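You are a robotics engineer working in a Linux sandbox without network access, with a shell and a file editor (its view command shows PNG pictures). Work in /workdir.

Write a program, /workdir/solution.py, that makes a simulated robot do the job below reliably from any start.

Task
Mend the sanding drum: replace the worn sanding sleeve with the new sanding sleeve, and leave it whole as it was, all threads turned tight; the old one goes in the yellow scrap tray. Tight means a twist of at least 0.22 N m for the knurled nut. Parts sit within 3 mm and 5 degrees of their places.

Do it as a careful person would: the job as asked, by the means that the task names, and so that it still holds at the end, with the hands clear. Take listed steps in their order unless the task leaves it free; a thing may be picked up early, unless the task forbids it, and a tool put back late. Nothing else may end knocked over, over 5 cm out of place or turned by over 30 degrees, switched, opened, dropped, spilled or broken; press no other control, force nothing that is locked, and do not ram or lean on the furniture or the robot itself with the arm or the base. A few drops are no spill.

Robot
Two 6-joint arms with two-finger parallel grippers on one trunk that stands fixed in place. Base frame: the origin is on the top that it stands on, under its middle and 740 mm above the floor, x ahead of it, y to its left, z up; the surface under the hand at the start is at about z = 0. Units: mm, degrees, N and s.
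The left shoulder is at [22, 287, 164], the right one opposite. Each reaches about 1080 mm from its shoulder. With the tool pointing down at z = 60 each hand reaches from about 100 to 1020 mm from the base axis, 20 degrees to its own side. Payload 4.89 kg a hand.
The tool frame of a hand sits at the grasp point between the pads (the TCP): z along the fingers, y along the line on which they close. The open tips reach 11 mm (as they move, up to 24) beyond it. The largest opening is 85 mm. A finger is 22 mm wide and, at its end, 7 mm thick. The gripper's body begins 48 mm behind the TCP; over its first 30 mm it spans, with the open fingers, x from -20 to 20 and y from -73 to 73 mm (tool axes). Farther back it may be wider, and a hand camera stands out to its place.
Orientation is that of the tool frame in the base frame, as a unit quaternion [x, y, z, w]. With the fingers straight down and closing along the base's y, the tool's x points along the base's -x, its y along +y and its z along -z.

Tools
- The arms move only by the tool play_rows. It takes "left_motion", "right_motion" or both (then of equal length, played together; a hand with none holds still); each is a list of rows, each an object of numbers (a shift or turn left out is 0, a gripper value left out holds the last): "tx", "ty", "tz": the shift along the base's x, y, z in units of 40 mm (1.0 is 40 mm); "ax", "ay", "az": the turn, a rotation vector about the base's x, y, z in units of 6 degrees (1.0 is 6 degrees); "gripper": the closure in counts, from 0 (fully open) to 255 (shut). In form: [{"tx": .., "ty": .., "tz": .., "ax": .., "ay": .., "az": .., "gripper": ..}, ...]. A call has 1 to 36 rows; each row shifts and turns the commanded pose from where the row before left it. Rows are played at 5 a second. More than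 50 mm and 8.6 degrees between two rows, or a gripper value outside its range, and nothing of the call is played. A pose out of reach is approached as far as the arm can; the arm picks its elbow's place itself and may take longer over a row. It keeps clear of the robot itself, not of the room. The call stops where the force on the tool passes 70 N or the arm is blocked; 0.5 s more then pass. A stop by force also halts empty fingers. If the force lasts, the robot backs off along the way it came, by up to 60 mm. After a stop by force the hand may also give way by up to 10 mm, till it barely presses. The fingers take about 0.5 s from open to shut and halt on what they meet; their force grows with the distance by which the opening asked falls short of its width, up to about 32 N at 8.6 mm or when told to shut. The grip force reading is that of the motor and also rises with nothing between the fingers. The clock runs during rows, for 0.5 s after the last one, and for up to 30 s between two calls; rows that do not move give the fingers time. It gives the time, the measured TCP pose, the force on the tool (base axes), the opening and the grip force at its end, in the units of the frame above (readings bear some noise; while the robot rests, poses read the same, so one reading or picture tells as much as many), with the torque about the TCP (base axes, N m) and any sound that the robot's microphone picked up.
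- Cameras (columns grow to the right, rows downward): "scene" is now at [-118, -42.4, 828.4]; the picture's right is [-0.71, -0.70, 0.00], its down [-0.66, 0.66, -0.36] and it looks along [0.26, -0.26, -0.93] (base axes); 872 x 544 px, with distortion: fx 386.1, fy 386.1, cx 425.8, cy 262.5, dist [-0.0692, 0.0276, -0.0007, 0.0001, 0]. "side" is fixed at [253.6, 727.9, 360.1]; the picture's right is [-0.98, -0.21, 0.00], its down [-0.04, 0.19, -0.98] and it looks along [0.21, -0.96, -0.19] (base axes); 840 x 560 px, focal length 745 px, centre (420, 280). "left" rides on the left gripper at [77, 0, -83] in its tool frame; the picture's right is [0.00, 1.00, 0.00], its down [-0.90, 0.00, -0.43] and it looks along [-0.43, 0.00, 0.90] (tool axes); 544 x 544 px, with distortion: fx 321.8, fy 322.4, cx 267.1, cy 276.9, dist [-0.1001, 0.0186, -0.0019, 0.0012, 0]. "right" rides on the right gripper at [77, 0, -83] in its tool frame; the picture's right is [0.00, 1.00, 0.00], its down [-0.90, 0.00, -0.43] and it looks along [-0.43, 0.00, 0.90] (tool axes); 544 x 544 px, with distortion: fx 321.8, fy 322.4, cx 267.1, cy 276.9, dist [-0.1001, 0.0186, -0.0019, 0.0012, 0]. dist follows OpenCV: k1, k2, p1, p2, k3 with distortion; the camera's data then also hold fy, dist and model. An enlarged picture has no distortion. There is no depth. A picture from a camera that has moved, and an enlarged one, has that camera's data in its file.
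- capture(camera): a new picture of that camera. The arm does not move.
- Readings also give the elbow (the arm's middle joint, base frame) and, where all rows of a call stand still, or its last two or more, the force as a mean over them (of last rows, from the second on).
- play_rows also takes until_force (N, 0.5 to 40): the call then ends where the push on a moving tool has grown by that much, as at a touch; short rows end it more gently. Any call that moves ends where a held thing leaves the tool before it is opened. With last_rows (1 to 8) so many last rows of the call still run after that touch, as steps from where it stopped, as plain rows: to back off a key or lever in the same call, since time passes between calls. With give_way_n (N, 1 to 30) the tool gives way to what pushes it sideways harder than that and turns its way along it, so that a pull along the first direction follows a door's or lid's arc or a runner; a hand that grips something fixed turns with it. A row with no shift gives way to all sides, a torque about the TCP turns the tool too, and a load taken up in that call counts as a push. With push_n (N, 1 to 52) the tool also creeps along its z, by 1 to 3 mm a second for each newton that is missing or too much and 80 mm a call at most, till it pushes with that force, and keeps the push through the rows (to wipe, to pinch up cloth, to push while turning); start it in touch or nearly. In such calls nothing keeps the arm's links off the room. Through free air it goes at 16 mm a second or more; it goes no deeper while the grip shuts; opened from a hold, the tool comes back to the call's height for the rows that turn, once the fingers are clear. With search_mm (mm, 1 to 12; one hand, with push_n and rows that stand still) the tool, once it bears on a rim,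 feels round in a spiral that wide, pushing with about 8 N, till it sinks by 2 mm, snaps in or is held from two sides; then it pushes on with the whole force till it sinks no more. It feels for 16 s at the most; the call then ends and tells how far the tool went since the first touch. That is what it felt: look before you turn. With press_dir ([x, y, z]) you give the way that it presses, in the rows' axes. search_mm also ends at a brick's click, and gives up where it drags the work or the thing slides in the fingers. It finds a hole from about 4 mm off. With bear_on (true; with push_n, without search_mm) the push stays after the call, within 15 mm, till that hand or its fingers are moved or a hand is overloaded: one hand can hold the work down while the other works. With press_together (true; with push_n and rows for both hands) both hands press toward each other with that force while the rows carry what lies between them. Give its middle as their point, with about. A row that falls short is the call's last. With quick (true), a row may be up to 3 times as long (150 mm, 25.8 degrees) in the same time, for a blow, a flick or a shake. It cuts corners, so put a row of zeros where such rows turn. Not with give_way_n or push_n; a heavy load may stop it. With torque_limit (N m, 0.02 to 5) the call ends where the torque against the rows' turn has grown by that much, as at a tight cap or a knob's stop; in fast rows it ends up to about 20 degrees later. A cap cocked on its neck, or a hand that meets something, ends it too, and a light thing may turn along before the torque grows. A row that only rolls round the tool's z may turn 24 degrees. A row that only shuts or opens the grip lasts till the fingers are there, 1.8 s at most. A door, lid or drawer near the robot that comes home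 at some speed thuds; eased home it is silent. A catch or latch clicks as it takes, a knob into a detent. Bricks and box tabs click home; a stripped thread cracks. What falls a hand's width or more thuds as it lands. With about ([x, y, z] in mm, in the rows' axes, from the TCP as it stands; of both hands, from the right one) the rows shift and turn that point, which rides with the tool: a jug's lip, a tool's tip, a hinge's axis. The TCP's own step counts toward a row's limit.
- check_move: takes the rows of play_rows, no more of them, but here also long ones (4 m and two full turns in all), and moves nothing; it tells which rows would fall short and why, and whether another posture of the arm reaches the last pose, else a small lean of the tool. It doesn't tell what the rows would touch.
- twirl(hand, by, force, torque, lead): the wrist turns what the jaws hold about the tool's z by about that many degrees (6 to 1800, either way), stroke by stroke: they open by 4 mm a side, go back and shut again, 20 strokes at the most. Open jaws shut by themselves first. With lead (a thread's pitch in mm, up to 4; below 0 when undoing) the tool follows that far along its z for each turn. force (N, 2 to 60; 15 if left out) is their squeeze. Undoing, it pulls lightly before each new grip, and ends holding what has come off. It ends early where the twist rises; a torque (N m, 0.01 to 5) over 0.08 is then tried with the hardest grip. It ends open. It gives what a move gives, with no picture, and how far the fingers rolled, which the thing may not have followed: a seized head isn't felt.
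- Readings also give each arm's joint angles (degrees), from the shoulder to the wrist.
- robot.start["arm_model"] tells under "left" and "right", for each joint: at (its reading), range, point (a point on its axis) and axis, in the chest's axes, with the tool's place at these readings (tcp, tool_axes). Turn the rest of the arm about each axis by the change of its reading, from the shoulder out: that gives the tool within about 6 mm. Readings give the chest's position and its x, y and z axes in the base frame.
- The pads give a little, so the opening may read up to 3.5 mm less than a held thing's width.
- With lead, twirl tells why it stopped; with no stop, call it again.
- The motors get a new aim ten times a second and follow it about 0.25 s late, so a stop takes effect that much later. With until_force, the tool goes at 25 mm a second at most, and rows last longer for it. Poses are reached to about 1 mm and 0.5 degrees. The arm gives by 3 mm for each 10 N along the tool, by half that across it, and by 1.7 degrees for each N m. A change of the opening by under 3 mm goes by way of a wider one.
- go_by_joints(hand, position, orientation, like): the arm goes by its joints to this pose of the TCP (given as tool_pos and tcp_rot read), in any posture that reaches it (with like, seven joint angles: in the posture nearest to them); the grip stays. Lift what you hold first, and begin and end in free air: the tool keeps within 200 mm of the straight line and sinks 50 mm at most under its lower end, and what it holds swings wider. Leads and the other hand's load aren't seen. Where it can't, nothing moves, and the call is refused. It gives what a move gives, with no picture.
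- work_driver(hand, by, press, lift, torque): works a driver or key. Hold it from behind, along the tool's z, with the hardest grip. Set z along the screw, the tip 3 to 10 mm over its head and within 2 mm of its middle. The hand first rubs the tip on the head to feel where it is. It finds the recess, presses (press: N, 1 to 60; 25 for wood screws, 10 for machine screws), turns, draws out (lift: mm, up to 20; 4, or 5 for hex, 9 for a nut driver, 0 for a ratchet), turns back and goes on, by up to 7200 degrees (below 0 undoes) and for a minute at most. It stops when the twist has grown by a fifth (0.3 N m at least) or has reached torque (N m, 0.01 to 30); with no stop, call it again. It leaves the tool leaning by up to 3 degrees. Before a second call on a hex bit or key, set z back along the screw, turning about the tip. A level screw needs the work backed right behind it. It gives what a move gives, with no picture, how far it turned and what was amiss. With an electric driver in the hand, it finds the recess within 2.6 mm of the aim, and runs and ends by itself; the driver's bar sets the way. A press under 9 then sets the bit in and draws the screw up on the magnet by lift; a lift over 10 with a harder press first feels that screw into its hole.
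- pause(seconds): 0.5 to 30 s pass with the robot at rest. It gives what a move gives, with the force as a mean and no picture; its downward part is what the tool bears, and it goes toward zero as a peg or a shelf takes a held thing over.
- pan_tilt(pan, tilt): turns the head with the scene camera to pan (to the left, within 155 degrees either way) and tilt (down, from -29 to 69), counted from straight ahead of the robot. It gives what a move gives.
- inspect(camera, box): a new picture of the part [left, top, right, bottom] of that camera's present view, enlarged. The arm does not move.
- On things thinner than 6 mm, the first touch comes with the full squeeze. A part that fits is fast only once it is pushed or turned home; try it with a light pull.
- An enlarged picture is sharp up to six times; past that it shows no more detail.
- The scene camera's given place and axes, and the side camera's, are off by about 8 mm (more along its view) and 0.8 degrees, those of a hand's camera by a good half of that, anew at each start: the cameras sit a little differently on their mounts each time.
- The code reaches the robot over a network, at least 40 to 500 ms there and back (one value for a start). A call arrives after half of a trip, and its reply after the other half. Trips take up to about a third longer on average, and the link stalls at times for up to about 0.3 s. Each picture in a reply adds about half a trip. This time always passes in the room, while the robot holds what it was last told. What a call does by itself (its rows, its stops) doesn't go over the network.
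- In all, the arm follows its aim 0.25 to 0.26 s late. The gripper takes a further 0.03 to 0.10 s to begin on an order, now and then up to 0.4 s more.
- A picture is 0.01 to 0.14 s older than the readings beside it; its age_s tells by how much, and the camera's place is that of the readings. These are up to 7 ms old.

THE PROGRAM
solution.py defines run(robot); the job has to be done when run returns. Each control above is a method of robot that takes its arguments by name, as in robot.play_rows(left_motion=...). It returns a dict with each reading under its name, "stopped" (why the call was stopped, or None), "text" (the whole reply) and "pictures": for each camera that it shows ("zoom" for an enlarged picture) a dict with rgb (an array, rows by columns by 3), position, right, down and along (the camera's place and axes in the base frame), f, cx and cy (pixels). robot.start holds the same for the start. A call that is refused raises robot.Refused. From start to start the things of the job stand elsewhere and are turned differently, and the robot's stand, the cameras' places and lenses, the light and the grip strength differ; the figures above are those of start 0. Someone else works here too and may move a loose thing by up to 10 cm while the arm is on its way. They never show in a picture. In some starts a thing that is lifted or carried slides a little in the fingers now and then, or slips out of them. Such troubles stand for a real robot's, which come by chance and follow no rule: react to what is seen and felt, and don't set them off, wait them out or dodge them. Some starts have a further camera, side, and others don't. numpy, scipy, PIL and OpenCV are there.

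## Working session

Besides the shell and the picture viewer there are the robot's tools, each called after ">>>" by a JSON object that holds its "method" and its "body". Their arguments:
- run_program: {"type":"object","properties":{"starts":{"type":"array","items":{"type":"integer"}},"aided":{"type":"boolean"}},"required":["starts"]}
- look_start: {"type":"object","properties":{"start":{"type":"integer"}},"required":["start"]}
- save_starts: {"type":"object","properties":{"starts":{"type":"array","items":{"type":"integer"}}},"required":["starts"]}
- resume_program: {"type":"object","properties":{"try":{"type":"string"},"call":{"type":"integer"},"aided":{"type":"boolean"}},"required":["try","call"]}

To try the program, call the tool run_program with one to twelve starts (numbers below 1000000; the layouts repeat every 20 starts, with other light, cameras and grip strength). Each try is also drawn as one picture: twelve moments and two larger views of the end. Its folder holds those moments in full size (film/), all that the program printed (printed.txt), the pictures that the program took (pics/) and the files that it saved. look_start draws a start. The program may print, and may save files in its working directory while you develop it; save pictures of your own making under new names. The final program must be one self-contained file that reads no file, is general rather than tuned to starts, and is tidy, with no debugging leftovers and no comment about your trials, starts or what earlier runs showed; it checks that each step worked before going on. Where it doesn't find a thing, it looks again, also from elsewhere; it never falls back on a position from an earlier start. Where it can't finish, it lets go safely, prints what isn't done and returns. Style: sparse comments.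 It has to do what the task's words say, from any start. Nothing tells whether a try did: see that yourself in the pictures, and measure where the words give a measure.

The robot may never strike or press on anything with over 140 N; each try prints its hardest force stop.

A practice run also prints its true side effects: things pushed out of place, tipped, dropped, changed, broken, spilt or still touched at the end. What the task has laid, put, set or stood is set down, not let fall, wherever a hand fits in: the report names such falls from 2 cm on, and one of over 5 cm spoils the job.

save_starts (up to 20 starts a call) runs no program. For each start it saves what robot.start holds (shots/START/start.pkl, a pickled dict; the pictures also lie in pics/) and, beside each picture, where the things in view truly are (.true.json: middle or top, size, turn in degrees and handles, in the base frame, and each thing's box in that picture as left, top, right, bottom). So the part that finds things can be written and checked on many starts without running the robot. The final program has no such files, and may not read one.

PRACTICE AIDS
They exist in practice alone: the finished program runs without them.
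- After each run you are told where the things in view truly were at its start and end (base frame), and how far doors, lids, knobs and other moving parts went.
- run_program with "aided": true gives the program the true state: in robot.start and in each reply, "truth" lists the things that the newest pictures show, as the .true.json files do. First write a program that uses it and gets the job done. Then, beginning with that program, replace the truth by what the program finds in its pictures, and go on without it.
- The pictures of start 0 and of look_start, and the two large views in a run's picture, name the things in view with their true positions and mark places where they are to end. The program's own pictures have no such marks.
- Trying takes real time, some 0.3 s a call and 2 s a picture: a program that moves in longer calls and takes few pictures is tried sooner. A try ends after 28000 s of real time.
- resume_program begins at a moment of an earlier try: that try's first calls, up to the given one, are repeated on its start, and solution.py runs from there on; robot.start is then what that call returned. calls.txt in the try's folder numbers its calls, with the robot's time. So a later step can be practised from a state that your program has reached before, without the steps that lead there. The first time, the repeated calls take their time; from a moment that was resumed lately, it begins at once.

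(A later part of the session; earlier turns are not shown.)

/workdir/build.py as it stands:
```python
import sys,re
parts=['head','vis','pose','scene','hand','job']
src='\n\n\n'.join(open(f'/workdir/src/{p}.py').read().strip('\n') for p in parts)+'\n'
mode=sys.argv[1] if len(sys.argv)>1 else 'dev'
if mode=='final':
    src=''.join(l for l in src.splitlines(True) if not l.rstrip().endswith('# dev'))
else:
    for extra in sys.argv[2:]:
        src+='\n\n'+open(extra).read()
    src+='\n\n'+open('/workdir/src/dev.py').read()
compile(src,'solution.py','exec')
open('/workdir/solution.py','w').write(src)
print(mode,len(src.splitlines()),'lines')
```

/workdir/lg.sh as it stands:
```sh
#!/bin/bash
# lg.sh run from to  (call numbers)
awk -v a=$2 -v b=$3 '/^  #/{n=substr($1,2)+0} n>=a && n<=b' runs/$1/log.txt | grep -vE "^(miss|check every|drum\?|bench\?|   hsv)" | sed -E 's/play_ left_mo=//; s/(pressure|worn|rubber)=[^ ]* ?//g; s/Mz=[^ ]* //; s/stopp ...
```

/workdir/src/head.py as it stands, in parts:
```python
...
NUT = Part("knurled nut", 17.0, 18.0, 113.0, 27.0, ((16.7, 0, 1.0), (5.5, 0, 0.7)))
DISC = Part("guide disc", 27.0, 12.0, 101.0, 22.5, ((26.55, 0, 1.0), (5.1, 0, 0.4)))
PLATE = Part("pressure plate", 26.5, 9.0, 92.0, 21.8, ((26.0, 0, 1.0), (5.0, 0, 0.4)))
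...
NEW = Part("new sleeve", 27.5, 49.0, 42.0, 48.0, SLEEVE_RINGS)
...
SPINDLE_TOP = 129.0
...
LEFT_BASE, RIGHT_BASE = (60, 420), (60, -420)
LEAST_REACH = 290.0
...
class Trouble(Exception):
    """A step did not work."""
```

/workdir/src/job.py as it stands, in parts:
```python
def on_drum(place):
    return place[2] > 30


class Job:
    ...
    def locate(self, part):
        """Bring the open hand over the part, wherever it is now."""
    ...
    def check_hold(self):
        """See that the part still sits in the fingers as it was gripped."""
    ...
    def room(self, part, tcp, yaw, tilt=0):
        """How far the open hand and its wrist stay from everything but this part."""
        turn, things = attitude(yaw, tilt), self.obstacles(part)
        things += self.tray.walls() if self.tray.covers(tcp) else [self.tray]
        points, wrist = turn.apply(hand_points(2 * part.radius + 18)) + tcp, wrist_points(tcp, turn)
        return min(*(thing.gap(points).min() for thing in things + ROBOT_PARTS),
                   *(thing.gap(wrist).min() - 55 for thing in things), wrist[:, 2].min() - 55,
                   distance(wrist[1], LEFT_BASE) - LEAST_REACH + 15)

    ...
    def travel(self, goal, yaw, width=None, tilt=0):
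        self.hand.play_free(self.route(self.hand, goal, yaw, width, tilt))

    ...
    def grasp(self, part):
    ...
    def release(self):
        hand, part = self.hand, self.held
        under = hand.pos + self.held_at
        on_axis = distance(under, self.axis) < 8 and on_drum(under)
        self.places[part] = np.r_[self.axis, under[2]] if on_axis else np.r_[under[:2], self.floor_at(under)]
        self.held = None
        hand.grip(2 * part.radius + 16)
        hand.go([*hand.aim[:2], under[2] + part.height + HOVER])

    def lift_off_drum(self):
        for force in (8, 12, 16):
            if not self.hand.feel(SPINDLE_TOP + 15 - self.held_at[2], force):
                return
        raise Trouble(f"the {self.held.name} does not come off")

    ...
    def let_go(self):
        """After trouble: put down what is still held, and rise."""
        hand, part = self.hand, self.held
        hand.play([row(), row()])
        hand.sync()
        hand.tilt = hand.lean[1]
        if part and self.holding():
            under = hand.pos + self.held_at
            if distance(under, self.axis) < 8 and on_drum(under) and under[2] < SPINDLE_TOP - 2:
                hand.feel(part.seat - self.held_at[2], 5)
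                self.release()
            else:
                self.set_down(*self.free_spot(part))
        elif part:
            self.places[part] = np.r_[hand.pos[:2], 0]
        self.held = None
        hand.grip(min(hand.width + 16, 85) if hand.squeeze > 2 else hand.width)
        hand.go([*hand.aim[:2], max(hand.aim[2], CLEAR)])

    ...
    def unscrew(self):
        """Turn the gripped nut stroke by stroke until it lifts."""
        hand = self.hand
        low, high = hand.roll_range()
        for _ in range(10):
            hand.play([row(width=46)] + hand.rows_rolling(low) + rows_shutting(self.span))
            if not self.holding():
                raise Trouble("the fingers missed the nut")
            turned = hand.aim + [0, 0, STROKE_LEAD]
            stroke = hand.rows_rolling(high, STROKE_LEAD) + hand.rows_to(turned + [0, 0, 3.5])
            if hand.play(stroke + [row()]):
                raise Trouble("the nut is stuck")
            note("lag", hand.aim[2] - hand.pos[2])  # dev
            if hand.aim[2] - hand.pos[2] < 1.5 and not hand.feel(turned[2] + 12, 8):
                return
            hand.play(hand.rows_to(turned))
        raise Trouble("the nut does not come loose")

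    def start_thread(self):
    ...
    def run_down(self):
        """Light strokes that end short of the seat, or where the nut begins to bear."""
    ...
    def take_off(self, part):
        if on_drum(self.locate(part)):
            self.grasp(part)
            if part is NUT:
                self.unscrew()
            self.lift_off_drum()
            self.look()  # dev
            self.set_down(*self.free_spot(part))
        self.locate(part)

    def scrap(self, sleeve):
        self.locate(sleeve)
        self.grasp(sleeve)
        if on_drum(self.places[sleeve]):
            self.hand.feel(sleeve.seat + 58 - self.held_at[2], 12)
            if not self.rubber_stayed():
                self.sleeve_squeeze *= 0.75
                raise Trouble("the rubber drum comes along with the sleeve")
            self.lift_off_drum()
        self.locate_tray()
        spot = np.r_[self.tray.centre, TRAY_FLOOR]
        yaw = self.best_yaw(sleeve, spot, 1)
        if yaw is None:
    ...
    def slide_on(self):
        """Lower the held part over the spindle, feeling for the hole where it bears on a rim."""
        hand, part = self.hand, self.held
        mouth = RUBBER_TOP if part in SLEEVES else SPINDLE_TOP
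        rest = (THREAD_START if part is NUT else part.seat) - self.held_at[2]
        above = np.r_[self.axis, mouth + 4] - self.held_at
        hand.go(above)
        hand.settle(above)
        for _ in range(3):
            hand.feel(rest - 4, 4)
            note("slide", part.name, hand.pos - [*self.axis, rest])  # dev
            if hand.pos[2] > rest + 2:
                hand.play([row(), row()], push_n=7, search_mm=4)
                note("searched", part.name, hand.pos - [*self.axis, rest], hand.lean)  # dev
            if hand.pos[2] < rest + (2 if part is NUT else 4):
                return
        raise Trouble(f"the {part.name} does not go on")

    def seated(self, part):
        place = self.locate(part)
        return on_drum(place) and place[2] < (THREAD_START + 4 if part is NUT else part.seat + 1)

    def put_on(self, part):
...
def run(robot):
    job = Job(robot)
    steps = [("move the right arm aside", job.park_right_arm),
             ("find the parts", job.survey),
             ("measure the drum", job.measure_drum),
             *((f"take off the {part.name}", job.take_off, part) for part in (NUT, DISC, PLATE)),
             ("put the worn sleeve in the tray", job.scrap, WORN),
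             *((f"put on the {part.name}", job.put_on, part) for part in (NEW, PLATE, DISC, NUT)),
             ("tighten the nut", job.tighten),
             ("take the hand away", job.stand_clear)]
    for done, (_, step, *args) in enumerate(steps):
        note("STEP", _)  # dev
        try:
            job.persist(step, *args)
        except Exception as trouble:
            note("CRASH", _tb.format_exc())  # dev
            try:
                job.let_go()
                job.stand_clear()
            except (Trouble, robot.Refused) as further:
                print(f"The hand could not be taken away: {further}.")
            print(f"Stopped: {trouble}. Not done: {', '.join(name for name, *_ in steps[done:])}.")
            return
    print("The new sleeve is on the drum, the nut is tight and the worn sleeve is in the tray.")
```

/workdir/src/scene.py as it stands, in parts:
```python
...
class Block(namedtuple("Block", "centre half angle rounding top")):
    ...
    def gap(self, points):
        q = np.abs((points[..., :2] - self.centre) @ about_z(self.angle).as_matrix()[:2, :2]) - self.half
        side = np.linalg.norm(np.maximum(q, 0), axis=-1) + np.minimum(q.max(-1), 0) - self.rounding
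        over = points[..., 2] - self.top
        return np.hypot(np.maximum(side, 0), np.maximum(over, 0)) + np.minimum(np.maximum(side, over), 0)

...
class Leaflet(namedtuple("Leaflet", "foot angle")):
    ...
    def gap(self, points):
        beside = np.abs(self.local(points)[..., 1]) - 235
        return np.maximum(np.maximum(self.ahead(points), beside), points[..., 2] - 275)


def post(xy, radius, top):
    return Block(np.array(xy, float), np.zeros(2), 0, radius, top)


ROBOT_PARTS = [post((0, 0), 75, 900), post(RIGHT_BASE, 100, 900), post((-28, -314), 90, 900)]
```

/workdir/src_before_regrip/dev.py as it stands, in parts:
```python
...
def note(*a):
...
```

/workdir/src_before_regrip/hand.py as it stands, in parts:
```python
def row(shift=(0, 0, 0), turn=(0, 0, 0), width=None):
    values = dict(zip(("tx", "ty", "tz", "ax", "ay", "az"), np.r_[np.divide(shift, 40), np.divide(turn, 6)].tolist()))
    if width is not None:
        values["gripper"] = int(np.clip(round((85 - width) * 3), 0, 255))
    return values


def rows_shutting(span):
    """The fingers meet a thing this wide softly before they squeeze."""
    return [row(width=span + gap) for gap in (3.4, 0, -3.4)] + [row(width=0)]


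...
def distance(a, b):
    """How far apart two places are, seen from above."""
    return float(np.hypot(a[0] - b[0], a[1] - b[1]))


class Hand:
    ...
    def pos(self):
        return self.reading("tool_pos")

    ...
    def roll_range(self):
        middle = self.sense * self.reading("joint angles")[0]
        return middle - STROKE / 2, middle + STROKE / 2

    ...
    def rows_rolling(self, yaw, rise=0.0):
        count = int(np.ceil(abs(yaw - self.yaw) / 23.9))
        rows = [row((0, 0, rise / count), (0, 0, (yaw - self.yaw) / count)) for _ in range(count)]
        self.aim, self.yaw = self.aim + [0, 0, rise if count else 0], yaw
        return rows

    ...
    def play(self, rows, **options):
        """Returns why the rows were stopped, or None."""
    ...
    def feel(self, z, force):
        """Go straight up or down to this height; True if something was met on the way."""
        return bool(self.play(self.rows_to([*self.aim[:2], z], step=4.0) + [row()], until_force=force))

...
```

```bash
cd /workdir; python3 - <<'E'
def sub(f,a,b):
    s=open(f).read(); assert s.count(a)==1,(f,a,s.count(a)); open(f,'w').write(s.replace(a,b))
sub('src/scene.py','''ROBOT_PARTS = [post((0, 0), 75, 900), post(RIGHT_BASE, 100, 900), post((-28, -314), 90, 900)]''',
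'''RIGHT_ARM = [post(RIGHT_BASE, 100, 900), post((-28, -314), 90, 900)]
ROBOT_PARTS = [post((0, 0), 75, 900), *RIGHT_ARM]''')
sub('src/job.py','''                   distance(wrist[1], LEFT_BASE) - LEAST_REACH + 15)''','''                   *(link.gap(wrist).min() - 40 for link in RIGHT_ARM),
                   distance(wrist[1], LEFT_BASE) - LEAST_REACH + 15)''')
E
python3 build.py dev; cp -r src src_v2
```

```text
dev 1265 lines
```

>>> {"method": "run_program", "body": {"starts": [114,103,119,108,101,109,112,115,116,117,118,100], "aided": true}}

```text
start 114: the program ran to its end; ended at 561 s after 246 calls; force stops 0; side effects: none; picture: runs/034_start114/film.png
truly, at the start (base frame, mm): new sanding sleeve middle [170.0, -26.0, 25.0], turned 124.0 degrees; pressure plate middle [250.0, 82.0, 97.0], turned -90.0 degrees; guide disc middle [250.0, 82.0, 107.0], turned -90.0 degrees; knurled nut middle [250.0, 82.0, 122.0], turned -90.0 degrees; worn sanding sleeve middle [250.0, 82.0, 67.0], turned -90.0 degrees; drum scrap top [270.0, -218.0, 4.0], turned -90.0 degrees; leaflet middle [492.0, 87.0, 133.0], turned -96.0 degrees
truly, at the end (base frame, mm): new sanding sleeve middle [250.0, 82.0, 67.0], turned 80.0 degrees; pressure plate middle [250.0, 82.0, 96.0], turned -90.0 degrees; guide disc middle [250.0, 82.0, 107.0], turned -90.0 degrees; knurled nut middle [250.0, 82.0, 122.0], turned 1.0 degrees; worn sanding sleeve middle [270.0, -221.0, 29.0], turned -89.0 degrees; drum scrap top [270.0, -218.0, 4.0], turned -90.0 degrees; leaflet middle [492.0, 87.0, 133.0], turned -96.0 degrees; yellow scrap tray middle [270.0, -218.0, 15.0], turned -90.0 degrees
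The new sleeve is on the drum, the nut is tight and the worn sleeve is in the tray.
t 561.2 calls 246

start 103: the program ran to its end; ended at 483 s after 247 calls; force stops 0; side effects: none; picture: runs/034_start103/film.png
truly, at the start (base frame, mm): new sanding sleeve middle [418.0, -66.0, 25.0], turned 157.0 degrees; pressure plate middle [350.0, 32.0, 97.0], turned -90.0 degrees; guide disc middle [350.0, 32.0, 107.0], turned -90.0 degrees; knurled nut middle [350.0, 32.0, 122.0], turned -90.0 degrees; worn sanding sleeve middle [350.0, 32.0, 67.0], turned -90.0 degrees; drum scrap top [332.0, -208.0, 4.0], turned 122.0 degrees; leaflet middle [591.0, 79.0, 133.0], turned -92.0 degrees; yellow scrap tray middle [332.0, -208.0, 15.0], turned 122.0 degrees
truly, at the end (base frame, mm): new sanding sleeve middle [350.0, 32.0, 67.0], turned 154.0 degrees; pressure plate middle [350.0, 32.0, 96.0], turned -93.0 degrees; guide disc middle [350.0, 32.0, 107.0], turned -90.0 degrees; knurled nut middle [350.0, 32.0, 122.0], turned 23.0 degrees; worn sanding sleeve middle [333.0, -209.0, 29.0], turned -60.0 degrees; drum scrap top [332.0, -208.0, 4.0], turned 122.0 degrees; leaflet middle [591.0, 79.0, 133.0], turned -92.0 degrees; yellow scrap tray middle [332.0, -208.0, 15.0], turned 122.0 degrees
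#147 t=280.0 TROUBLE put_on the pressure plate is not between the fingers
The new sleeve is on the drum, the nut is tight and the worn sleeve is in the tray.
t 482.8 calls 247

start 119: the program ran to its end; ended at 461 s after 234 calls; force stops 0; side effects: none; picture: runs/034_start119/film.png
truly, at the start (base frame, mm): new sanding sleeve middle [443.0, -18.0, 25.0], turned -105.0 degrees; pressure plate middle [350.0, 32.0, 97.0], turned -90.0 degrees; guide disc middle [350.0, 32.0, 107.0], turned -90.0 degrees; knurled nut middle [350.0, 32.0, 122.0], turned -90.0 degrees; worn sanding sleeve middle [350.0, 32.0, 67.0], turned -90.0 degrees; drum scrap top [328.0, -193.0, 4.0], turned -112.0 degrees; leaflet middle [605.0, 13.0, 133.0], turned -93.0 degrees; yellow scrap tray middle [328.0, -193.0, 15.0], turned -112.0 degrees
truly, at the end (base frame, mm): new sanding sleeve middle [350.0, 32.0, 67.0], turned -117.0 degrees; pressure plate middle [350.0, 32.0, 96.0], turned -90.0 degrees; guide disc middle [350.0, 32.0, 107.0], turned -97.0 degrees; knurled nut middle [350.0, 32.0, 122.0], turned 23.0 degrees; worn sanding sleeve middle [328.0, -195.0, 29.0], turned -90.0 degrees; drum scrap top [328.0, -193.0, 4.0], turned -112.0 degrees; leaflet middle [605.0, 13.0, 133.0], turned -93.0 degrees; yellow scrap tray middle [328.0, -193.0, 15.0], turned -112.0 degrees
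The new sleeve is on the drum, the nut is tight and the worn sleeve is in the tray.
t 460.5 calls 234

start 108: the program ran to its end; ended at 477 s after 230 calls; force stops 0; side effects: none; picture: runs/034_start108/film.png
truly, at the start (base frame, mm): new sanding sleeve middle [188.0, -118.0, 25.0], turned 101.0 degrees; pressure plate middle [200.0, 32.0, 97.0], turned -90.0 degrees; guide disc middle [200.0, 32.0, 107.0], turned -90.0 degrees; knurled nut middle [200.0, 32.0, 122.0], turned -90.0 degrees; worn sanding sleeve middle [200.0, 32.0, 67.0], turned -90.0 degrees; drum scrap top [220.0, -268.0, 4.0], turned -90.0 degrees; leaflet middle [437.0, 140.0, 133.0], turned -96.0 degrees; yellow scrap tray middle [220.0, -268.0, 15.0], turned -90.0 degrees
truly, at the end (base frame, mm): new sanding sleeve middle [200.0, 32.0, 67.0], turned 100.0 degrees; pressure plate middle [200.0, 32.0, 96.0], turned -90.0 degrees; guide disc middle [200.0, 32.0, 107.0], turned -30.0 degrees; knurled nut middle [200.0, 32.0, 122.0], turned 32.0 degrees; worn sanding sleeve middle [222.0, -269.0, 29.0], turned -91.0 degrees; drum scrap top [220.0, -268.0, 4.0], turned -90.0 degrees; leaflet middle [437.0, 140.0, 133.0], turned -96.0 degrees; yellow scrap tray middle [220.0, -268.0, 15.0], turned -90.0 degrees
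The new sleeve is on the drum, the nut is tight and the worn sleeve is in the tray.
t 476.6 calls 230

start 101: the program ran to its end; ended at 603 s after 240 calls; force stops 0; side effects: none; picture: runs/034_start101/film.png
truly, at the start (base frame, mm): new sanding sleeve middle [351.0, -24.0, 25.0], turned 33.0 degrees; pressure plate middle [350.0, 82.0, 97.0], turned -90.0 degrees; guide disc middle [350.0, 82.0, 107.0], turned -90.0 degrees; knurled nut middle [350.0, 82.0, 122.0], turned -90.0 degrees; worn sanding sleeve middle [350.0, 82.0, 67.0], turned -90.0 degrees; drum scrap top [370.0, -218.0, 4.0], turned -90.0 degrees; leaflet middle [570.0, 149.0, 133.0], turned -85.0 degrees; yellow scrap tray middle [370.0, -218.0, 15.0], turned -90.0 degrees
truly, at the end (base frame, mm): new sanding sleeve middle [349.0, 82.0, 67.0], turned -27.0 degrees; pressure plate middle [350.0, 82.0, 96.0], turned -90.0 degrees; guide disc middle [350.0, 82.0, 107.0], turned -97.0 degrees; knurled nut middle [350.0, 82.0, 122.0], turned 26.0 degrees; worn sanding sleeve middle [371.0, -219.0, 29.0], turned -90.0 degrees; drum scrap top [370.0, -218.0, 4.0], turned -90.0 degrees; leaflet middle [570.0, 149.0, 133.0], turned -85.0 degrees; yellow scrap tray middle [370.0, -218.0, 15.0], turned -90.0 degrees
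#197 t=391.7 TROUBLE put_on the knurled nut does not go on
The new sleeve is on the drum, the nut is tight and the worn sleeve is in the tray.
t 603.3 calls 240

start 109: the program ran to its end; ended at 482 s after 241 calls; force stops 0; side effects: none; picture: runs/034_start109/film.png
truly, at the start (base frame, mm): new sanding sleeve middle [378.0, 153.0, 25.0], turned 62.0 degrees; pressure plate middle [350.0, 32.0, 97.0], turned -90.0 degrees; guide disc middle [350.0, 32.0, 107.0], turned -90.0 degrees; knurled nut middle [350.0, 32.0, 122.0], turned -90.0 degrees; worn sanding sleeve middle [350.0, 32.0, 67.0], turned -90.0 degrees; drum scrap top [259.0, -161.0, 4.0], turned -108.0 degrees; leaflet middle [592.0, 33.0, 133.0], turned -85.0 degrees; yellow scrap tray middle [259.0, -161.0, 15.0], turned -108.0 degrees
truly, at the end (base frame, mm): new sanding sleeve middle [350.0, 32.0, 67.0], turned 27.0 degrees; pressure plate middle [350.0, 32.0, 96.0], turned -90.0 degrees; guide disc middle [350.0, 32.0, 107.0], turned -90.0 degrees; knurled nut middle [350.0, 32.0, 122.0], turned 24.0 degrees; worn sanding sleeve middle [261.0, -163.0, 29.0], turned -112.0 degrees; drum scrap top [259.0, -161.0, 4.0], turned -108.0 degrees; leaflet middle [592.0, 33.0, 133.0], turned -85.0 degrees; yellow scrap tray middle [259.0, -161.0, 15.0], turned -108.0 degrees
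The new sleeve is on the drum, the nut is tight and the worn sleeve is in the tray.
t 482.1 calls 241

start 112: the program ran to its end; ended at 472 s after 233 calls; force stops 0; side effects: none; picture: runs/034_start112/film.png
truly, at the start (base frame, mm): new sanding sleeve middle [355.0, -51.0, 25.0], turned -6.0 degrees; pressure plate middle [300.0, 82.0, 97.0], turned -90.0 degrees; guide disc middle [300.0, 82.0, 107.0], turned -90.0 degrees; knurled nut middle [300.0, 82.0, 122.0], turned -90.0 degrees; worn sanding sleeve middle [300.0, 82.0, 67.0], turned -90.0 degrees; drum scrap top [320.0, -218.0, 4.0], turned -90.0 degrees; leaflet middle [512.0, 41.0, 133.0], turned -92.0 degrees; yellow scrap tray middle [320.0, -218.0, 15.0], turned -90.0 degrees
truly, at the end (base frame, mm): new sanding sleeve middle [300.0, 82.0, 67.0], turned -8.0 degrees; pressure plate middle [300.0, 82.0, 96.0], turned -90.0 degrees; guide disc middle [300.0, 82.0, 107.0], turned -90.0 degrees; knurled nut middle [300.0, 82.0, 122.0], turned 25.0 degrees; worn sanding sleeve middle [321.0, -221.0, 29.0], turned -90.0 degrees; drum scrap top [320.0, -218.0, 4.0], turned -90.0 degrees; leaflet middle [512.0, 41.0, 133.0], turned -92.0 degrees; yellow scrap tray middle [320.0, -218.0, 15.0], turned -90.0 degrees
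The new sleeve is on the drum, the nut is tight and the worn sleeve is in the tray.
t 472.4 calls 233

start 115: the program ran to its end; ended at 559 s after 249 calls; force stops 0; side effects: none; picture: runs/034_start115/film.png
truly, at the start (base frame, mm): new sanding sleeve middle [232.0, -151.0, 25.0], turned -51.0 degrees; pressure plate middle [350.0, 82.0, 97.0], turned -90.0 degrees; guide disc middle [350.0, 82.0, 107.0], turned -90.0 degrees; knurled nut middle [350.0, 82.0, 122.0], turned -90.0 degrees; worn sanding sleeve middle [350.0, 82.0, 67.0], turned -90.0 degrees; drum scrap top [370.0, -218.0, 4.0], turned -90.0 degrees; leaflet middle [548.0, 145.0, 133.0], turned -93.0 degrees; yellow scrap tray middle [370.0, -218.0, 15.0], turned -90.0 degrees
truly, at the end (base frame, mm): new sanding sleeve middle [349.0, 82.0, 67.0], turned -45.0 degrees; pressure plate middle [350.0, 82.0, 96.0], turned -90.0 degrees; guide disc middle [350.0, 82.0, 107.0], turned -97.0 degrees; knurled nut middle [350.0, 82.0, 122.0], turned 28.0 degrees; worn sanding sleeve middle [371.0, -219.0, 29.0], turned -99.0 degrees; leaflet middle [548.0, 145.0, 133.0], turned -93.0 degrees; yellow scrap tray middle [370.0, -218.0, 15.0], turned -90.0 degrees
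The new sleeve is on the drum, the nut is tight and the worn sleeve is in the tray.
t 559.0 calls 249

start 116: the program ran to its end; ended at 543 s after 239 calls; force stops 0; side effects: none; picture: runs/034_start116/film.png
truly, at the start (base frame, mm): new sanding sleeve middle [443.0, 115.0, 25.0], turned 158.0 degrees; pressure plate middle [350.0, 82.0, 97.0], turned -90.0 degrees; guide disc middle [350.0, 82.0, 107.0], turned -90.0 degrees; knurled nut middle [350.0, 82.0, 122.0], turned -90.0 degrees; worn sanding sleeve middle [350.0, 82.0, 67.0], turned -90.0 degrees; drum scrap top [370.0, -218.0, 4.0], turned -90.0 degrees; leaflet middle [608.0, 107.0, 133.0], turned -91.0 degrees; yellow scrap tray middle [370.0, -218.0, 15.0], turned -90.0 degrees
truly, at the end (base frame, mm): new sanding sleeve middle [350.0, 82.0, 67.0], turned 171.0 degrees; pressure plate middle [350.0, 82.0, 96.0], turned -126.0 degrees; guide disc middle [350.0, 82.0, 107.0], turned -90.0 degrees; knurled nut middle [350.0, 82.0, 122.0], turned 29.0 degrees; worn sanding sleeve middle [372.0, -219.0, 29.0], turned -90.0 degrees; drum scrap top [370.0, -218.0, 4.0], turned -90.0 degrees; leaflet middle [608.0, 107.0, 133.0], turned -91.0 degrees; yellow scrap tray middle [370.0, -218.0, 15.0], turned -90.0 degrees
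The new sleeve is on the drum, the nut is tight and the worn sleeve is in the tray.
t 542.8 calls 239

start 117: the program ran to its end; ended at 583 s after 285 calls; force stops 1, the hardest at 70 N; side effects: none; picture: runs/034_start117/film.png
truly, at the start (base frame, mm): new sanding sleeve middle [429.0, 120.0, 25.0], turned -93.0 degrees; pressure plate middle [350.0, 82.0, 97.0], turned -90.0 degrees; guide disc middle [350.0, 82.0, 107.0], turned -90.0 degrees; knurled nut middle [350.0, 82.0, 122.0], turned -90.0 degrees; worn sanding sleeve middle [350.0, 82.0, 67.0], turned -90.0 degrees; drum scrap top [285.0, -152.0, 4.0], turned 2.0 degrees; leaflet middle [598.0, 137.0, 133.0], turned -89.0 degrees; yellow scrap tray middle [285.0, -152.0, 15.0], turned 2.0 degrees
truly, at the end (base frame, mm): new sanding sleeve middle [350.0, 82.0, 67.0], turned -80.0 degrees; pressure plate middle [350.0, 82.0, 96.0], turned -90.0 degrees; guide disc middle [350.0, 82.0, 107.0], turned -90.0 degrees; knurled nut middle [350.0, 82.0, 122.0], turned -3.0 degrees; worn sanding sleeve middle [285.0, -154.0, 29.0], turned -180.0 degrees; leaflet middle [598.0, 137.0, 133.0], turned -89.0 degrees; yellow scrap tray middle [285.0, -152.0, 15.0], turned 2.0 degrees
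#204 t=400.6 TROUBLE put_on the knurled nut does not go on
#207 t=403.1 TROUBLE put_on the arm did not get there (stopped in row 3 (left hand): the force on the tool passed its limit at 70 N (the readings are from after the stop); the commanded pose is now the measured one)
The new sleeve is on the drum, the nut is tight and the worn sleeve is in the tray.
t 583.4 calls 285

start 118: the program ran to its end; ended at 593 s after 239 calls; force stops 0; side effects: none; picture: runs/034_start118/film.png
truly, at the start (base frame, mm): new sanding sleeve middle [168.0, 21.0, 25.0], turned -179.0 degrees; pressure plate middle [300.0, 82.0, 97.0], turned -90.0 degrees; guide disc middle [300.0, 82.0, 107.0], turned -90.0 degrees; knurled nut middle [300.0, 82.0, 122.0], turned -90.0 degrees; worn sanding sleeve middle [300.0, 82.0, 67.0], turned -90.0 degrees; drum scrap top [320.0, -218.0, 4.0], turned -90.0 degrees; leaflet middle [519.0, 160.0, 133.0], turned -89.0 degrees
truly, at the end (base frame, mm): new sanding sleeve middle [299.0, 82.0, 67.0], turned -135.0 degrees; pressure plate middle [300.0, 82.0, 96.0], turned -90.0 degrees; guide disc middle [300.0, 82.0, 107.0], turned -90.0 degrees; knurled nut middle [300.0, 82.0, 122.0], turned 25.0 degrees; worn sanding sleeve middle [321.0, -220.0, 29.0], turned -90.0 degrees; drum scrap top [320.0, -218.0, 4.0], turned -90.0 degrees; leaflet middle [519.0, 160.0, 133.0], turned -89.0 degrees; yellow scrap tray middle [320.0, -218.0, 15.0], turned -90.0 degrees
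The new sleeve is on the drum, the nut is tight and the worn sleeve is in the tray.
t 592.7 calls 239

start 100: the program ran to its end; ended at 478 s after 236 calls; force stops 0; side effects: none; picture: runs/034_start100/film.png
truly, at the start (base frame, mm): new sanding sleeve middle [213.0, -61.0, 25.0], turned 165.0 degrees; pressure plate middle [250.0, 32.0, 97.0], turned -90.0 degrees; guide disc middle [250.0, 32.0, 107.0], turned -90.0 degrees; knurled nut middle [250.0, 32.0, 122.0], turned -90.0 degrees; worn sanding sleeve middle [250.0, 32.0, 67.0], turned -90.0 degrees; drum scrap top [270.0, -268.0, 4.0], turned -90.0 degrees; leaflet middle [441.0, -12.0, 133.0], turned -91.0 degrees
truly, at the end (base frame, mm): new sanding sleeve middle [250.0, 33.0, 67.0], turned 90.0 degrees; pressure plate middle [250.0, 32.0, 96.0], turned -90.0 degrees; guide disc middle [250.0, 32.0, 107.0], turned 45.0 degrees; knurled nut middle [250.0, 32.0, 122.0], turned 32.0 degrees; worn sanding sleeve middle [272.0, -269.0, 29.0], turned -90.0 degrees; leaflet middle [441.0, -12.0, 133.0], turned -91.0 degrees; yellow scrap tray middle [270.0, -268.0, 15.0], turned -90.0 degrees
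The new sleeve is on the drum, the nut is tight and the worn sleeve is in the tray.
t 478.0 calls 236
```

```bash
cd /workdir; grep -h TORQUE runs/034_*/log.txt | cut -c1-120; for r in "034_start117 190 218" "034_start101 184 206"; do set -- $r; echo == $1; ./lg.sh $1 $2 $3 230 | sed -E 's/new=.*knurled/nut/; s/yellow.*//; s/the force on the tool changed by as much as was asked/F/'; done
```

```text
TORQUE [31.00 [0.22 True -1.62 31.00] [0.30 True -13.56 32.00] [0.40 True -14.02 32.00]]
TORQUE [26.00 [0.22 True -0.45 26.00] [0.30 True -0.93 26.00] [0.40 True 0.13 26.00]]
TORQUE [24.00 [0.22 True 0.02 24.00] [0.30 True -0.82 24.00] [0.40 True -23.35 23.00]]
TORQUE [32.00 [0.22 True -0.93 32.00] [0.30 True -13.56 32.00] [0.40 True -14.02 32.00]]
TORQUE [24.00 [0.22 True -0.09 24.00] [0.30 True -1.04 24.00] [0.40 True -0.93 24.00]]
TORQUE [26.00 [0.22 True -0.68 26.00] [0.30 True -20.13 26.00] [0.40 True -20.94 25.00]]
TORQUE [1.00 [0.22 True -1.04 1.00] [0.30 True -14.13 1.00] [0.40 True -14.37 1.00]]
TORQUE [28.00 [0.22 True -0.09 28.00] [0.30 True -18.29 28.00] [0.40 True -18.98 28.00]]
TORQUE [28.00 [0.22 True -1.04 28.00] [0.30 True -0.68 29.00] [0.40 True -17.14 29.00]]
TORQUE [-3.00 [0.22 True -1.18 -3.00] [0.30 True -0.45 -3.00] [0.40 True -17.95 -3.00]]
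TORQUE [25.00 [0.22 True -0.45 26.00] [0.30 True -20.71 25.00] [0.40 True -20.94 25.00]]
TORQUE [23.00 [0.22 True 0.13 23.00] [0.30 True -0.34 23.00] [0.40 True -23.12 23.00]]
== 034_start117
  #190 14 until_f=6 t=371.0 p=399.1 209.9 29.0 e=-0.0 -0.2 0.1 F=-0.1 -0.1 0.6 w=52.0 ff=0.1  
  #191 2 t=372.0 p=399.3 209.2 27.3 e=-0.0 -0.2 0.1 F=0.1 -1.4 0.3 w=52.0 ff=0.1  
PIC 43 nut=[400,209,9]/-103/0 
between knurled nut [[[-0.30 0.18] 0.59]]
  #193 4 t=374.6 p=399.2 209.2 27.3 e=-0.0 -0.2 0.1 F=-0.4 0.3 0.5 w=33.4 ff=29.8  
  #194 18 t=378.9 p=349.9 81.7 171.2 e=-0.0 -0.2 0.1 F=0.4 -0.6 -0.2 w=33.4 ff=30.3  
PIC 44 nut=[350,82,153]/-103/0 
hold knurled nut [[[-0.09 0.24] 0.54]]
  #196 12 t=382.2 p=350.3 82.0 172.0 e=-0.3 -0.1 132.7 F=0.5 0.2 -1.4 w=32.8 ff=29.5  
  #197 3 t=383.5 p=349.6 81.5 160.4 e=-0.3 -0.2 133.1 F=0.1 -0.8 -0.6 w=32.8 ff=29.7  
  #198 2 t=384.6 p=350.5 82.9 160.2 e=-0.3 -0.1 133.1 F=-0.6 0.3 -0.6 w=32.8 ff=29.8  
  #199 5 until_f=4 t=385.7 p=350.4 82.5 159.1 e=-0.3 -0.2 133.2 F=0.8 -1.6 -0.6 w=32.8 ff=29.1 stop 2 F
slide knurled nut [0.41 0.04 9.80]
  #200 2 push_n=7 search_=4 t=390.3 p=349.9 82.2 154.7 e=0.1 0.6 133.1 F=1.2 -0.6 0.1 w=32.8 ff=29.8 stop 2 it sank and bears again, or is held from two sides
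searched knurled nut [-0.09 -0.26 5.40] [0.13 0.56 -0.00]
  #201 4 until_f=4 t=391.4 p=349.9 82.2 154.7 e=-0.0 0.6 133.1 F=0.0 0.0 -0.7 w=32.8 ff=29.8 stop 2 F
slide knurled nut [-0.09 -0.26 5.40]
  #202 2 push_n=7 search_=4 t=395.4 p=349.8 82.3 154.5 e=-0.2 0.9 133.2 F=1.1 -0.9 0.4 w=32.8 ff=29.4 stop 2 it sank and bears again, or is held from two sides
searched knurled nut [-0.19 -0.16 5.20] [-0.15 0.93 0.00]
  #203 4 until_f=4 t=396.5 p=349.9 82.2 154.5 e=-0.1 0.6 133.2 F=-0.1 0.3 -0.7 w=32.8 ff=29.9 stop 2 F
slide knurled nut [-0.09 -0.26 5.20]
  #204 2 push_n=7 search_=4 t=400.6 p=350.0 82.1 154.3 e=0.1 0.4 133.2 F=-0.3 0.1 1.3 w=32.8 ff=29.7 stop 2 it sank and bears again, or is held from two sides
searched knurled nut [0.01 -0.36 5.00] [0.07 0.41 -0.00]
TROUBLE put_on the knurled nut does not go on
  #205 2 t=401.7 p=350.0 82.1 154.3 e=0.1 0.4 133.2 F=0.1 0.7 0.0 w=32.8 ff=29.8  
  #207 21 t=403.1 p=349.6 82.6 157.5 e=0.0 0.3 133.2 F=-0.8 1.0 -1.6 w=32.8 ff=29.4 stop 3 the force on the tool passed its limit at 70 N (the readings are from after the stop)
TROUBLE put_on the arm did not get there (stop 3 the force on the tool passed its limit at 70 N (the readings are from after the stop)
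  #208 2 t=404.1 p=349.6 82.6 157.5 e=0.0 0.3 133.2 F=-0.4 0.3 0.7 w=32.8 ff=29.6  [stops so far: 1, the hardest at 70 N]
  #210 21 t=409.3 p=228.9 21.0 86.5 e=0.0 -0.2 -0.1 F=0.4 0.3 -1.7 w=32.8 ff=29.7  [stops so far: 1, the hardest at 70 N]
  #211 18 until_f=3 t=412.9 p=230.4 20.0 38.1 e=0.1 -0.2 -0.1 F=0.9 0.5 1.2 w=32.8 ff=30.0 stop 15 F
  #212 6 until_f=3 t=414.1 p=230.3 20.0 38.1 e=0.1 -0.2 -0.1 F=-0.7 0.4 0.8 w=32.8 ff=29.3 stop 2 F
  #213 6 until_f=3 t=415.1 p=230.2 20.1 38.1 e=0.1 -0.2 -0.1 F=-0.1 0.3 0.5 w=32.8 ff=29.5 stop 2 F
PIC 45 nut=[229,20,9]/-105/0 
  #215 1 t=416.4 p=230.2 20.0 38.1 e=0.1 -0.2 -0.1 F=0.0 -0.3 0.0 w=50.4 ff=0.1  [stops so far: 1, the hardest at 70 N]
  #216 4 t=417.9 p=230.6 20.6 89.0 e=-0.1 0.3 -0.1 F=-0.4 -0.5 0.4 w=50.4 ff=0.0  [stops so far: 1, the hardest at 70 N]
  #217 1 t=418.8 p=230.6 20.6 88.9 e=-0.0 0.3 -0.1 F=-0.5 0.2 0.1 w=50.4 ff=0.1  [stops so far: 1, the hardest at 70 N]
  #218 5 t=420.4 p=230.8 21.2 173.2 e=-0.0 0.3 -0.1 F=0.4 0.8 -0.4 w=50.4 ff=0.1  [stops so far: 1, the hardest at 70 N]
== 034_start101
  #184 2 t=362.7 p=231.1 19.3 27.4 e=0.0 0.0 0.2 F=-0.4 0.2 -0.7 w=52.4 ff=0.1  
PIC 43 nut=[231,20,9]/-73/0 
between knurled nut [[[-0.30 0.13] 0.63]]
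  #186 4 t=365.2 p=231.1 19.3 27.4 e=0.0 0.0 0.2 F=0.1 0.5 0.4 w=32.5 ff=42.7  
  #187 18 t=369.5 p=351.3 82.6 172.0 e=0.0 0.0 0.2 F=0.0 0.5 -0.2 w=32.5 ff=42.6  
PIC 44 nut=[351,83,154]/-74/0 
hold knurled nut [[[-0.68 0.42] 0.48]]
  #189 12 t=372.9 p=350.0 83.0 172.0 e=-0.0 0.1 133.2 F=-0.2 -0.7 -2.3 w=32.5 ff=42.7  
  #190 3 t=374.1 p=350.2 82.7 161.3 e=-0.0 0.1 133.2 F=0.4 -0.4 -1.8 w=32.5 ff=43.3  
  #191 2 t=375.2 p=349.9 82.1 160.4 e=0.1 0.2 133.2 F=0.2 0.1 -1.5 w=32.5 ff=42.8  
  #192 5 until_f=4 t=376.6 p=350.1 82.3 152.7 e=0.1 0.2 133.2 F=0.0 -0.5 0.3 w=32.5 ff=42.5 stop 4 F
slide knurled nut [0.32 0.04 3.30]
  #193 2 push_n=7 search_=4 t=381.1 p=350.0 82.3 152.6 e=0.2 0.3 133.6 F=0.2 -0.9 0.8 w=32.5 ff=42.1 stop 2 it sank and bears again, or is held from two sides
searched knurled nut [0.22 0.04 3.20] [0.23 0.35 -0.00]
  #194 3 until_f=4 t=382.1 p=350.0 82.3 152.6 e=0.2 0.3 133.6 F=-0.1 -0.3 0.9 w=32.5 ff=42.9 stop 2 F
slide knurled nut [0.22 0.04 3.20]
  #195 2 push_n=7 search_=4 t=386.3 p=349.9 82.5 152.6 e=0.2 0.8 133.7 F=0.2 -0.6 -0.1 w=32.5 ff=43.0 stop 2 it sank and bears again, or is held from two sides
searched knurled nut [0.12 0.24 3.20] [0.15 0.81 -0.00]
  #196 3 until_f=4 t=387.4 p=350.0 82.4 152.6 e=0.0 0.5 133.7 F=0.2 -0.4 0.3 w=32.5 ff=43.1 stop 2 F
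slide knurled nut [0.22 0.14 3.20]
  #197 2 push_n=7 search_=4 t=391.7 p=349.9 82.5 152.5 e=0.0 0.9 133.7 F=0.0 -0.1 0.0 w=32.5 ff=42.4 stop 2 it sank and bears again, or is held from two sides
searched knurled nut [0.12 0.24 3.10] [0.00 0.87 -0.00]
TROUBLE put_on the knurled nut does not go on
  #198 2 t=392.8 p=349.9 82.5 152.5 e=0.0 0.9 133.7 F=0.8 -0.5 1.1 w=32.5 ff=42.4  
  #199 5 until_f=5 t=393.9 p=349.9 82.5 152.5 e=0.0 0.9 133.7 F=-0.4 0.2 0.6 w=32.5 ff=42.9 stop 2 F
  #200 1 t=395.0 p=349.8 82.5 152.5 e=0.1 0.9 133.7 F=0.0 0.0 -0.7 w=50.2 ff=0.1  
  #201 4 t=396.5 p=351.2 82.1 202.5 e=0.0 0.9 133.7 F=0.3 0.2 -0.2 w=50.4 ff=0.2  
  #202 1 t=397.4 p=351.2 82.1 202.4 e=0.0 0.9 133.7 F=-0.2 -0.6 -0.5 w=50.4 ff=0.0  
  #203 3 t=398.6 p=351.2 82.1 202.4 e=0.0 0.9 133.7 F=0.9 0.2 0.2 w=50.4 ff=0.1  
  #204 12 t=401.9 p=350.3 82.7 202.7 e=-0.0 -0.1 0.1 F=0.3 0.1 0.6 w=85.3 ff=0.0  
PIC 45 nut=[350,82,131]/59/0 
  #206 3 t=403.7 p=349.7 82.7 201.9 e=-0.0 -0.1 0.1 F=0.3 0.6 -1.0 w=85.3 ff=0.0  
PIC 46 nut=[350,82,131]/59/0 
STEP tighten the nut
```

```bash
cd /workdir; python3 - <<'E'
def sub(f,a,b):
    s=open(f).read(); assert s.count(a)==1,(f,a,s.count(a)); open(f,'w').write(s.replace(a,b))
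J='src/job.py'
sub(J,'''            if distance(under, self.axis) < 8 and on_drum(under) and under[2] < SPINDLE_TOP - 2:
''','''            on_axis = distance(under, self.axis) < 8 and on_drum(under)
            if on_axis and (under[2] < SPINDLE_TOP - 2 or hand.feel(hand.aim[2] + 18, 12)):
''')
sub(J,'''            if hand.pos[2] > rest + 2:
                hand.play([row(), row()], push_n=7, search_mm=4)
                note("searched", part.name, hand.pos - [*self.axis, rest], hand.lean)  # dev
            if hand.pos[2] < rest + (2 if part is NUT else 4):
                return
''','''            if hand.pos[2] < rest + 2:
                return
            felt = hand.play([row(), row()], push_n=7, search_mm=4) or ""
            note("searched", part.name, hand.pos - [*self.axis, rest], hand.lean)  # dev
            # A nut that has slid in the fingers is on the spindle while the hand is still high.
            if hand.pos[2] < rest + 4 or part is NUT and "held from two sides" in felt:
                return
''')
sub(J,'''            self.grasp(part)
            self.travel(np.r_[self.axis, SPINDLE_TOP + 15] - self.held_at, 0)
            self.check_hold()
            if part is NUT:
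                self.travel(self.hand.aim, self.hand.roll_range()[1])
            self.slide_on()
            if part is NUT:
                self.start_thread()
                self.run_down()
            self.release()
        if not self.seated(part):
            raise Trouble(f"the {part.name} is not on its seat")
''','''            self.grasp(part)
            if on_drum(self.places[part]):
                self.lift_off_drum()
            self.travel(np.r_[self.axis, SPINDLE_TOP + 15] - self.held_at, 0)
            self.check_hold()
            self.slide_on()
            self.release()
            if not self.seated(part):
                raise Trouble(f"the {part.name} is not on its seat")

    def screw_on(self, nut):
        self.put_on(nut)
        if self.places[nut][2] > nut.seat:
            self.grasp(nut)
            self.start_thread()
            self.run_down()
            self.release()
            if self.locate(nut)[2] != nut.seat:
                raise Trouble("the nut has not run down its thread")
''')
sub(J,'''for part in (NEW, PLATE, DISC, NUT)),
''','''for part in (NEW, PLATE, DISC)),
             ("screw on the nut", job.screw_on, NUT),
''')
sub(J,'''            low, high = hand.roll_range()
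            if hand.yaw < high - 20:
                hand.play([row(width=46)] + hand.rows_rolling(high) + rows_shutting(self.span))
''','''            low, high = hand.roll_range()
            hand.play([row(width=46)] + hand.rows_rolling(high) + rows_shutting(self.span))
''')
E
python3 build.py dev; grep -h "searched" runs/0{24,28,34}_*/log.txt | cut -c1-80 | head -30; grep -ho "search_=4.*stopped in row[^;]*" runs/0[123]*/log.txt | sed 's/.*hand): //' | sort | uniq -c
```

```text
dev 1275 lines
searched new sleeve [-1.08 -0.42 -9.60] [-0.11 -0.00 -0.00]
searched pressure plate [-0.74 -0.63 -0.10] [0.34 0.11 -0.00]
searched guide disc [-0.94 -0.03 0.30] [-0.23 -0.46 -0.00]
searched new sleeve [-0.94 0.04 -5.60] [0.23 0.00 -0.00]
searched guide disc [0.16 -0.36 -0.20] [-0.23 0.11 0.00]
searched knurled nut [-0.14 -0.06 0.30] [0.00 0.26 -0.00]
searched new sleeve [-1.78 -0.75 -9.00] [-0.34 -0.34 -0.00]
searched pressure plate [0.32 -1.15 0.40] [0.46 -0.46 0.00]
searched guide disc [0.92 -0.65 -0.20] [0.00 0.46 -0.00]
searched new sleeve [0.68 -0.93 -9.10] [-0.00 0.23 0.00]
searched guide disc [-0.92 -0.23 0.00] [-0.23 -0.34 -0.00]
searched new sleeve [-0.76 -0.14 -7.30] [-0.23 0.11 0.00]
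searched pressure plate [0.14 -0.44 -0.10] [0.00 -0.23 0.00]
searched new sleeve [0.26 -0.35 -6.20] [0.23 0.23 -0.00]
searched pressure plate [-0.64 0.25 0.20] [-0.34 -0.46 -0.00]
searched new sleeve [0.59 -0.30 -0.70] [-0.46 0.57 0.00]
searched pressure plate [-0.21 0.70 0.50] [-0.57 -0.23 -0.00]
searched new sleeve [0.62 -0.25 -7.80] [0.69 0.23 -0.00]
searched knurled nut [0.32 -0.15 -0.30] [0.01 0.51 -0.00]
searched new sleeve [1.42 -0.16 -9.10] [0.00 -0.34 0.00]
searched new sleeve [-0.44 0.23 -9.30] [0.12 -0.23 0.00]
searched new sleeve [0.86 -0.32 -2.60] [-0.00 0.34 0.00]
searched pressure plate [0.26 -0.02 -0.10] [-0.23 0.57 0.00]
searched guide disc [-1.34 -0.42 0.20] [0.34 -0.23 0.00]
searched knurled nut [0.16 -0.62 4.50] [0.04 0.77 -0.00]
searched knurled nut [0.36 -0.82 4.30] [-0.15 0.06 0.00]
searched knurled nut [0.46 -0.92 4.20] [0.05 -0.10 0.00]
searched new sleeve [0.82 0.06 -4.40] [0.46 -0.69 0.00]
searched pressure plate [-1.08 -0.14 -0.40] [-0.23 -0.46 -0.00]
searched pressure plate [-0.58 0.27 0.20] [-0.34 -0.34 -0.00]
    136 it sank and bears again, or is held from two sides
```

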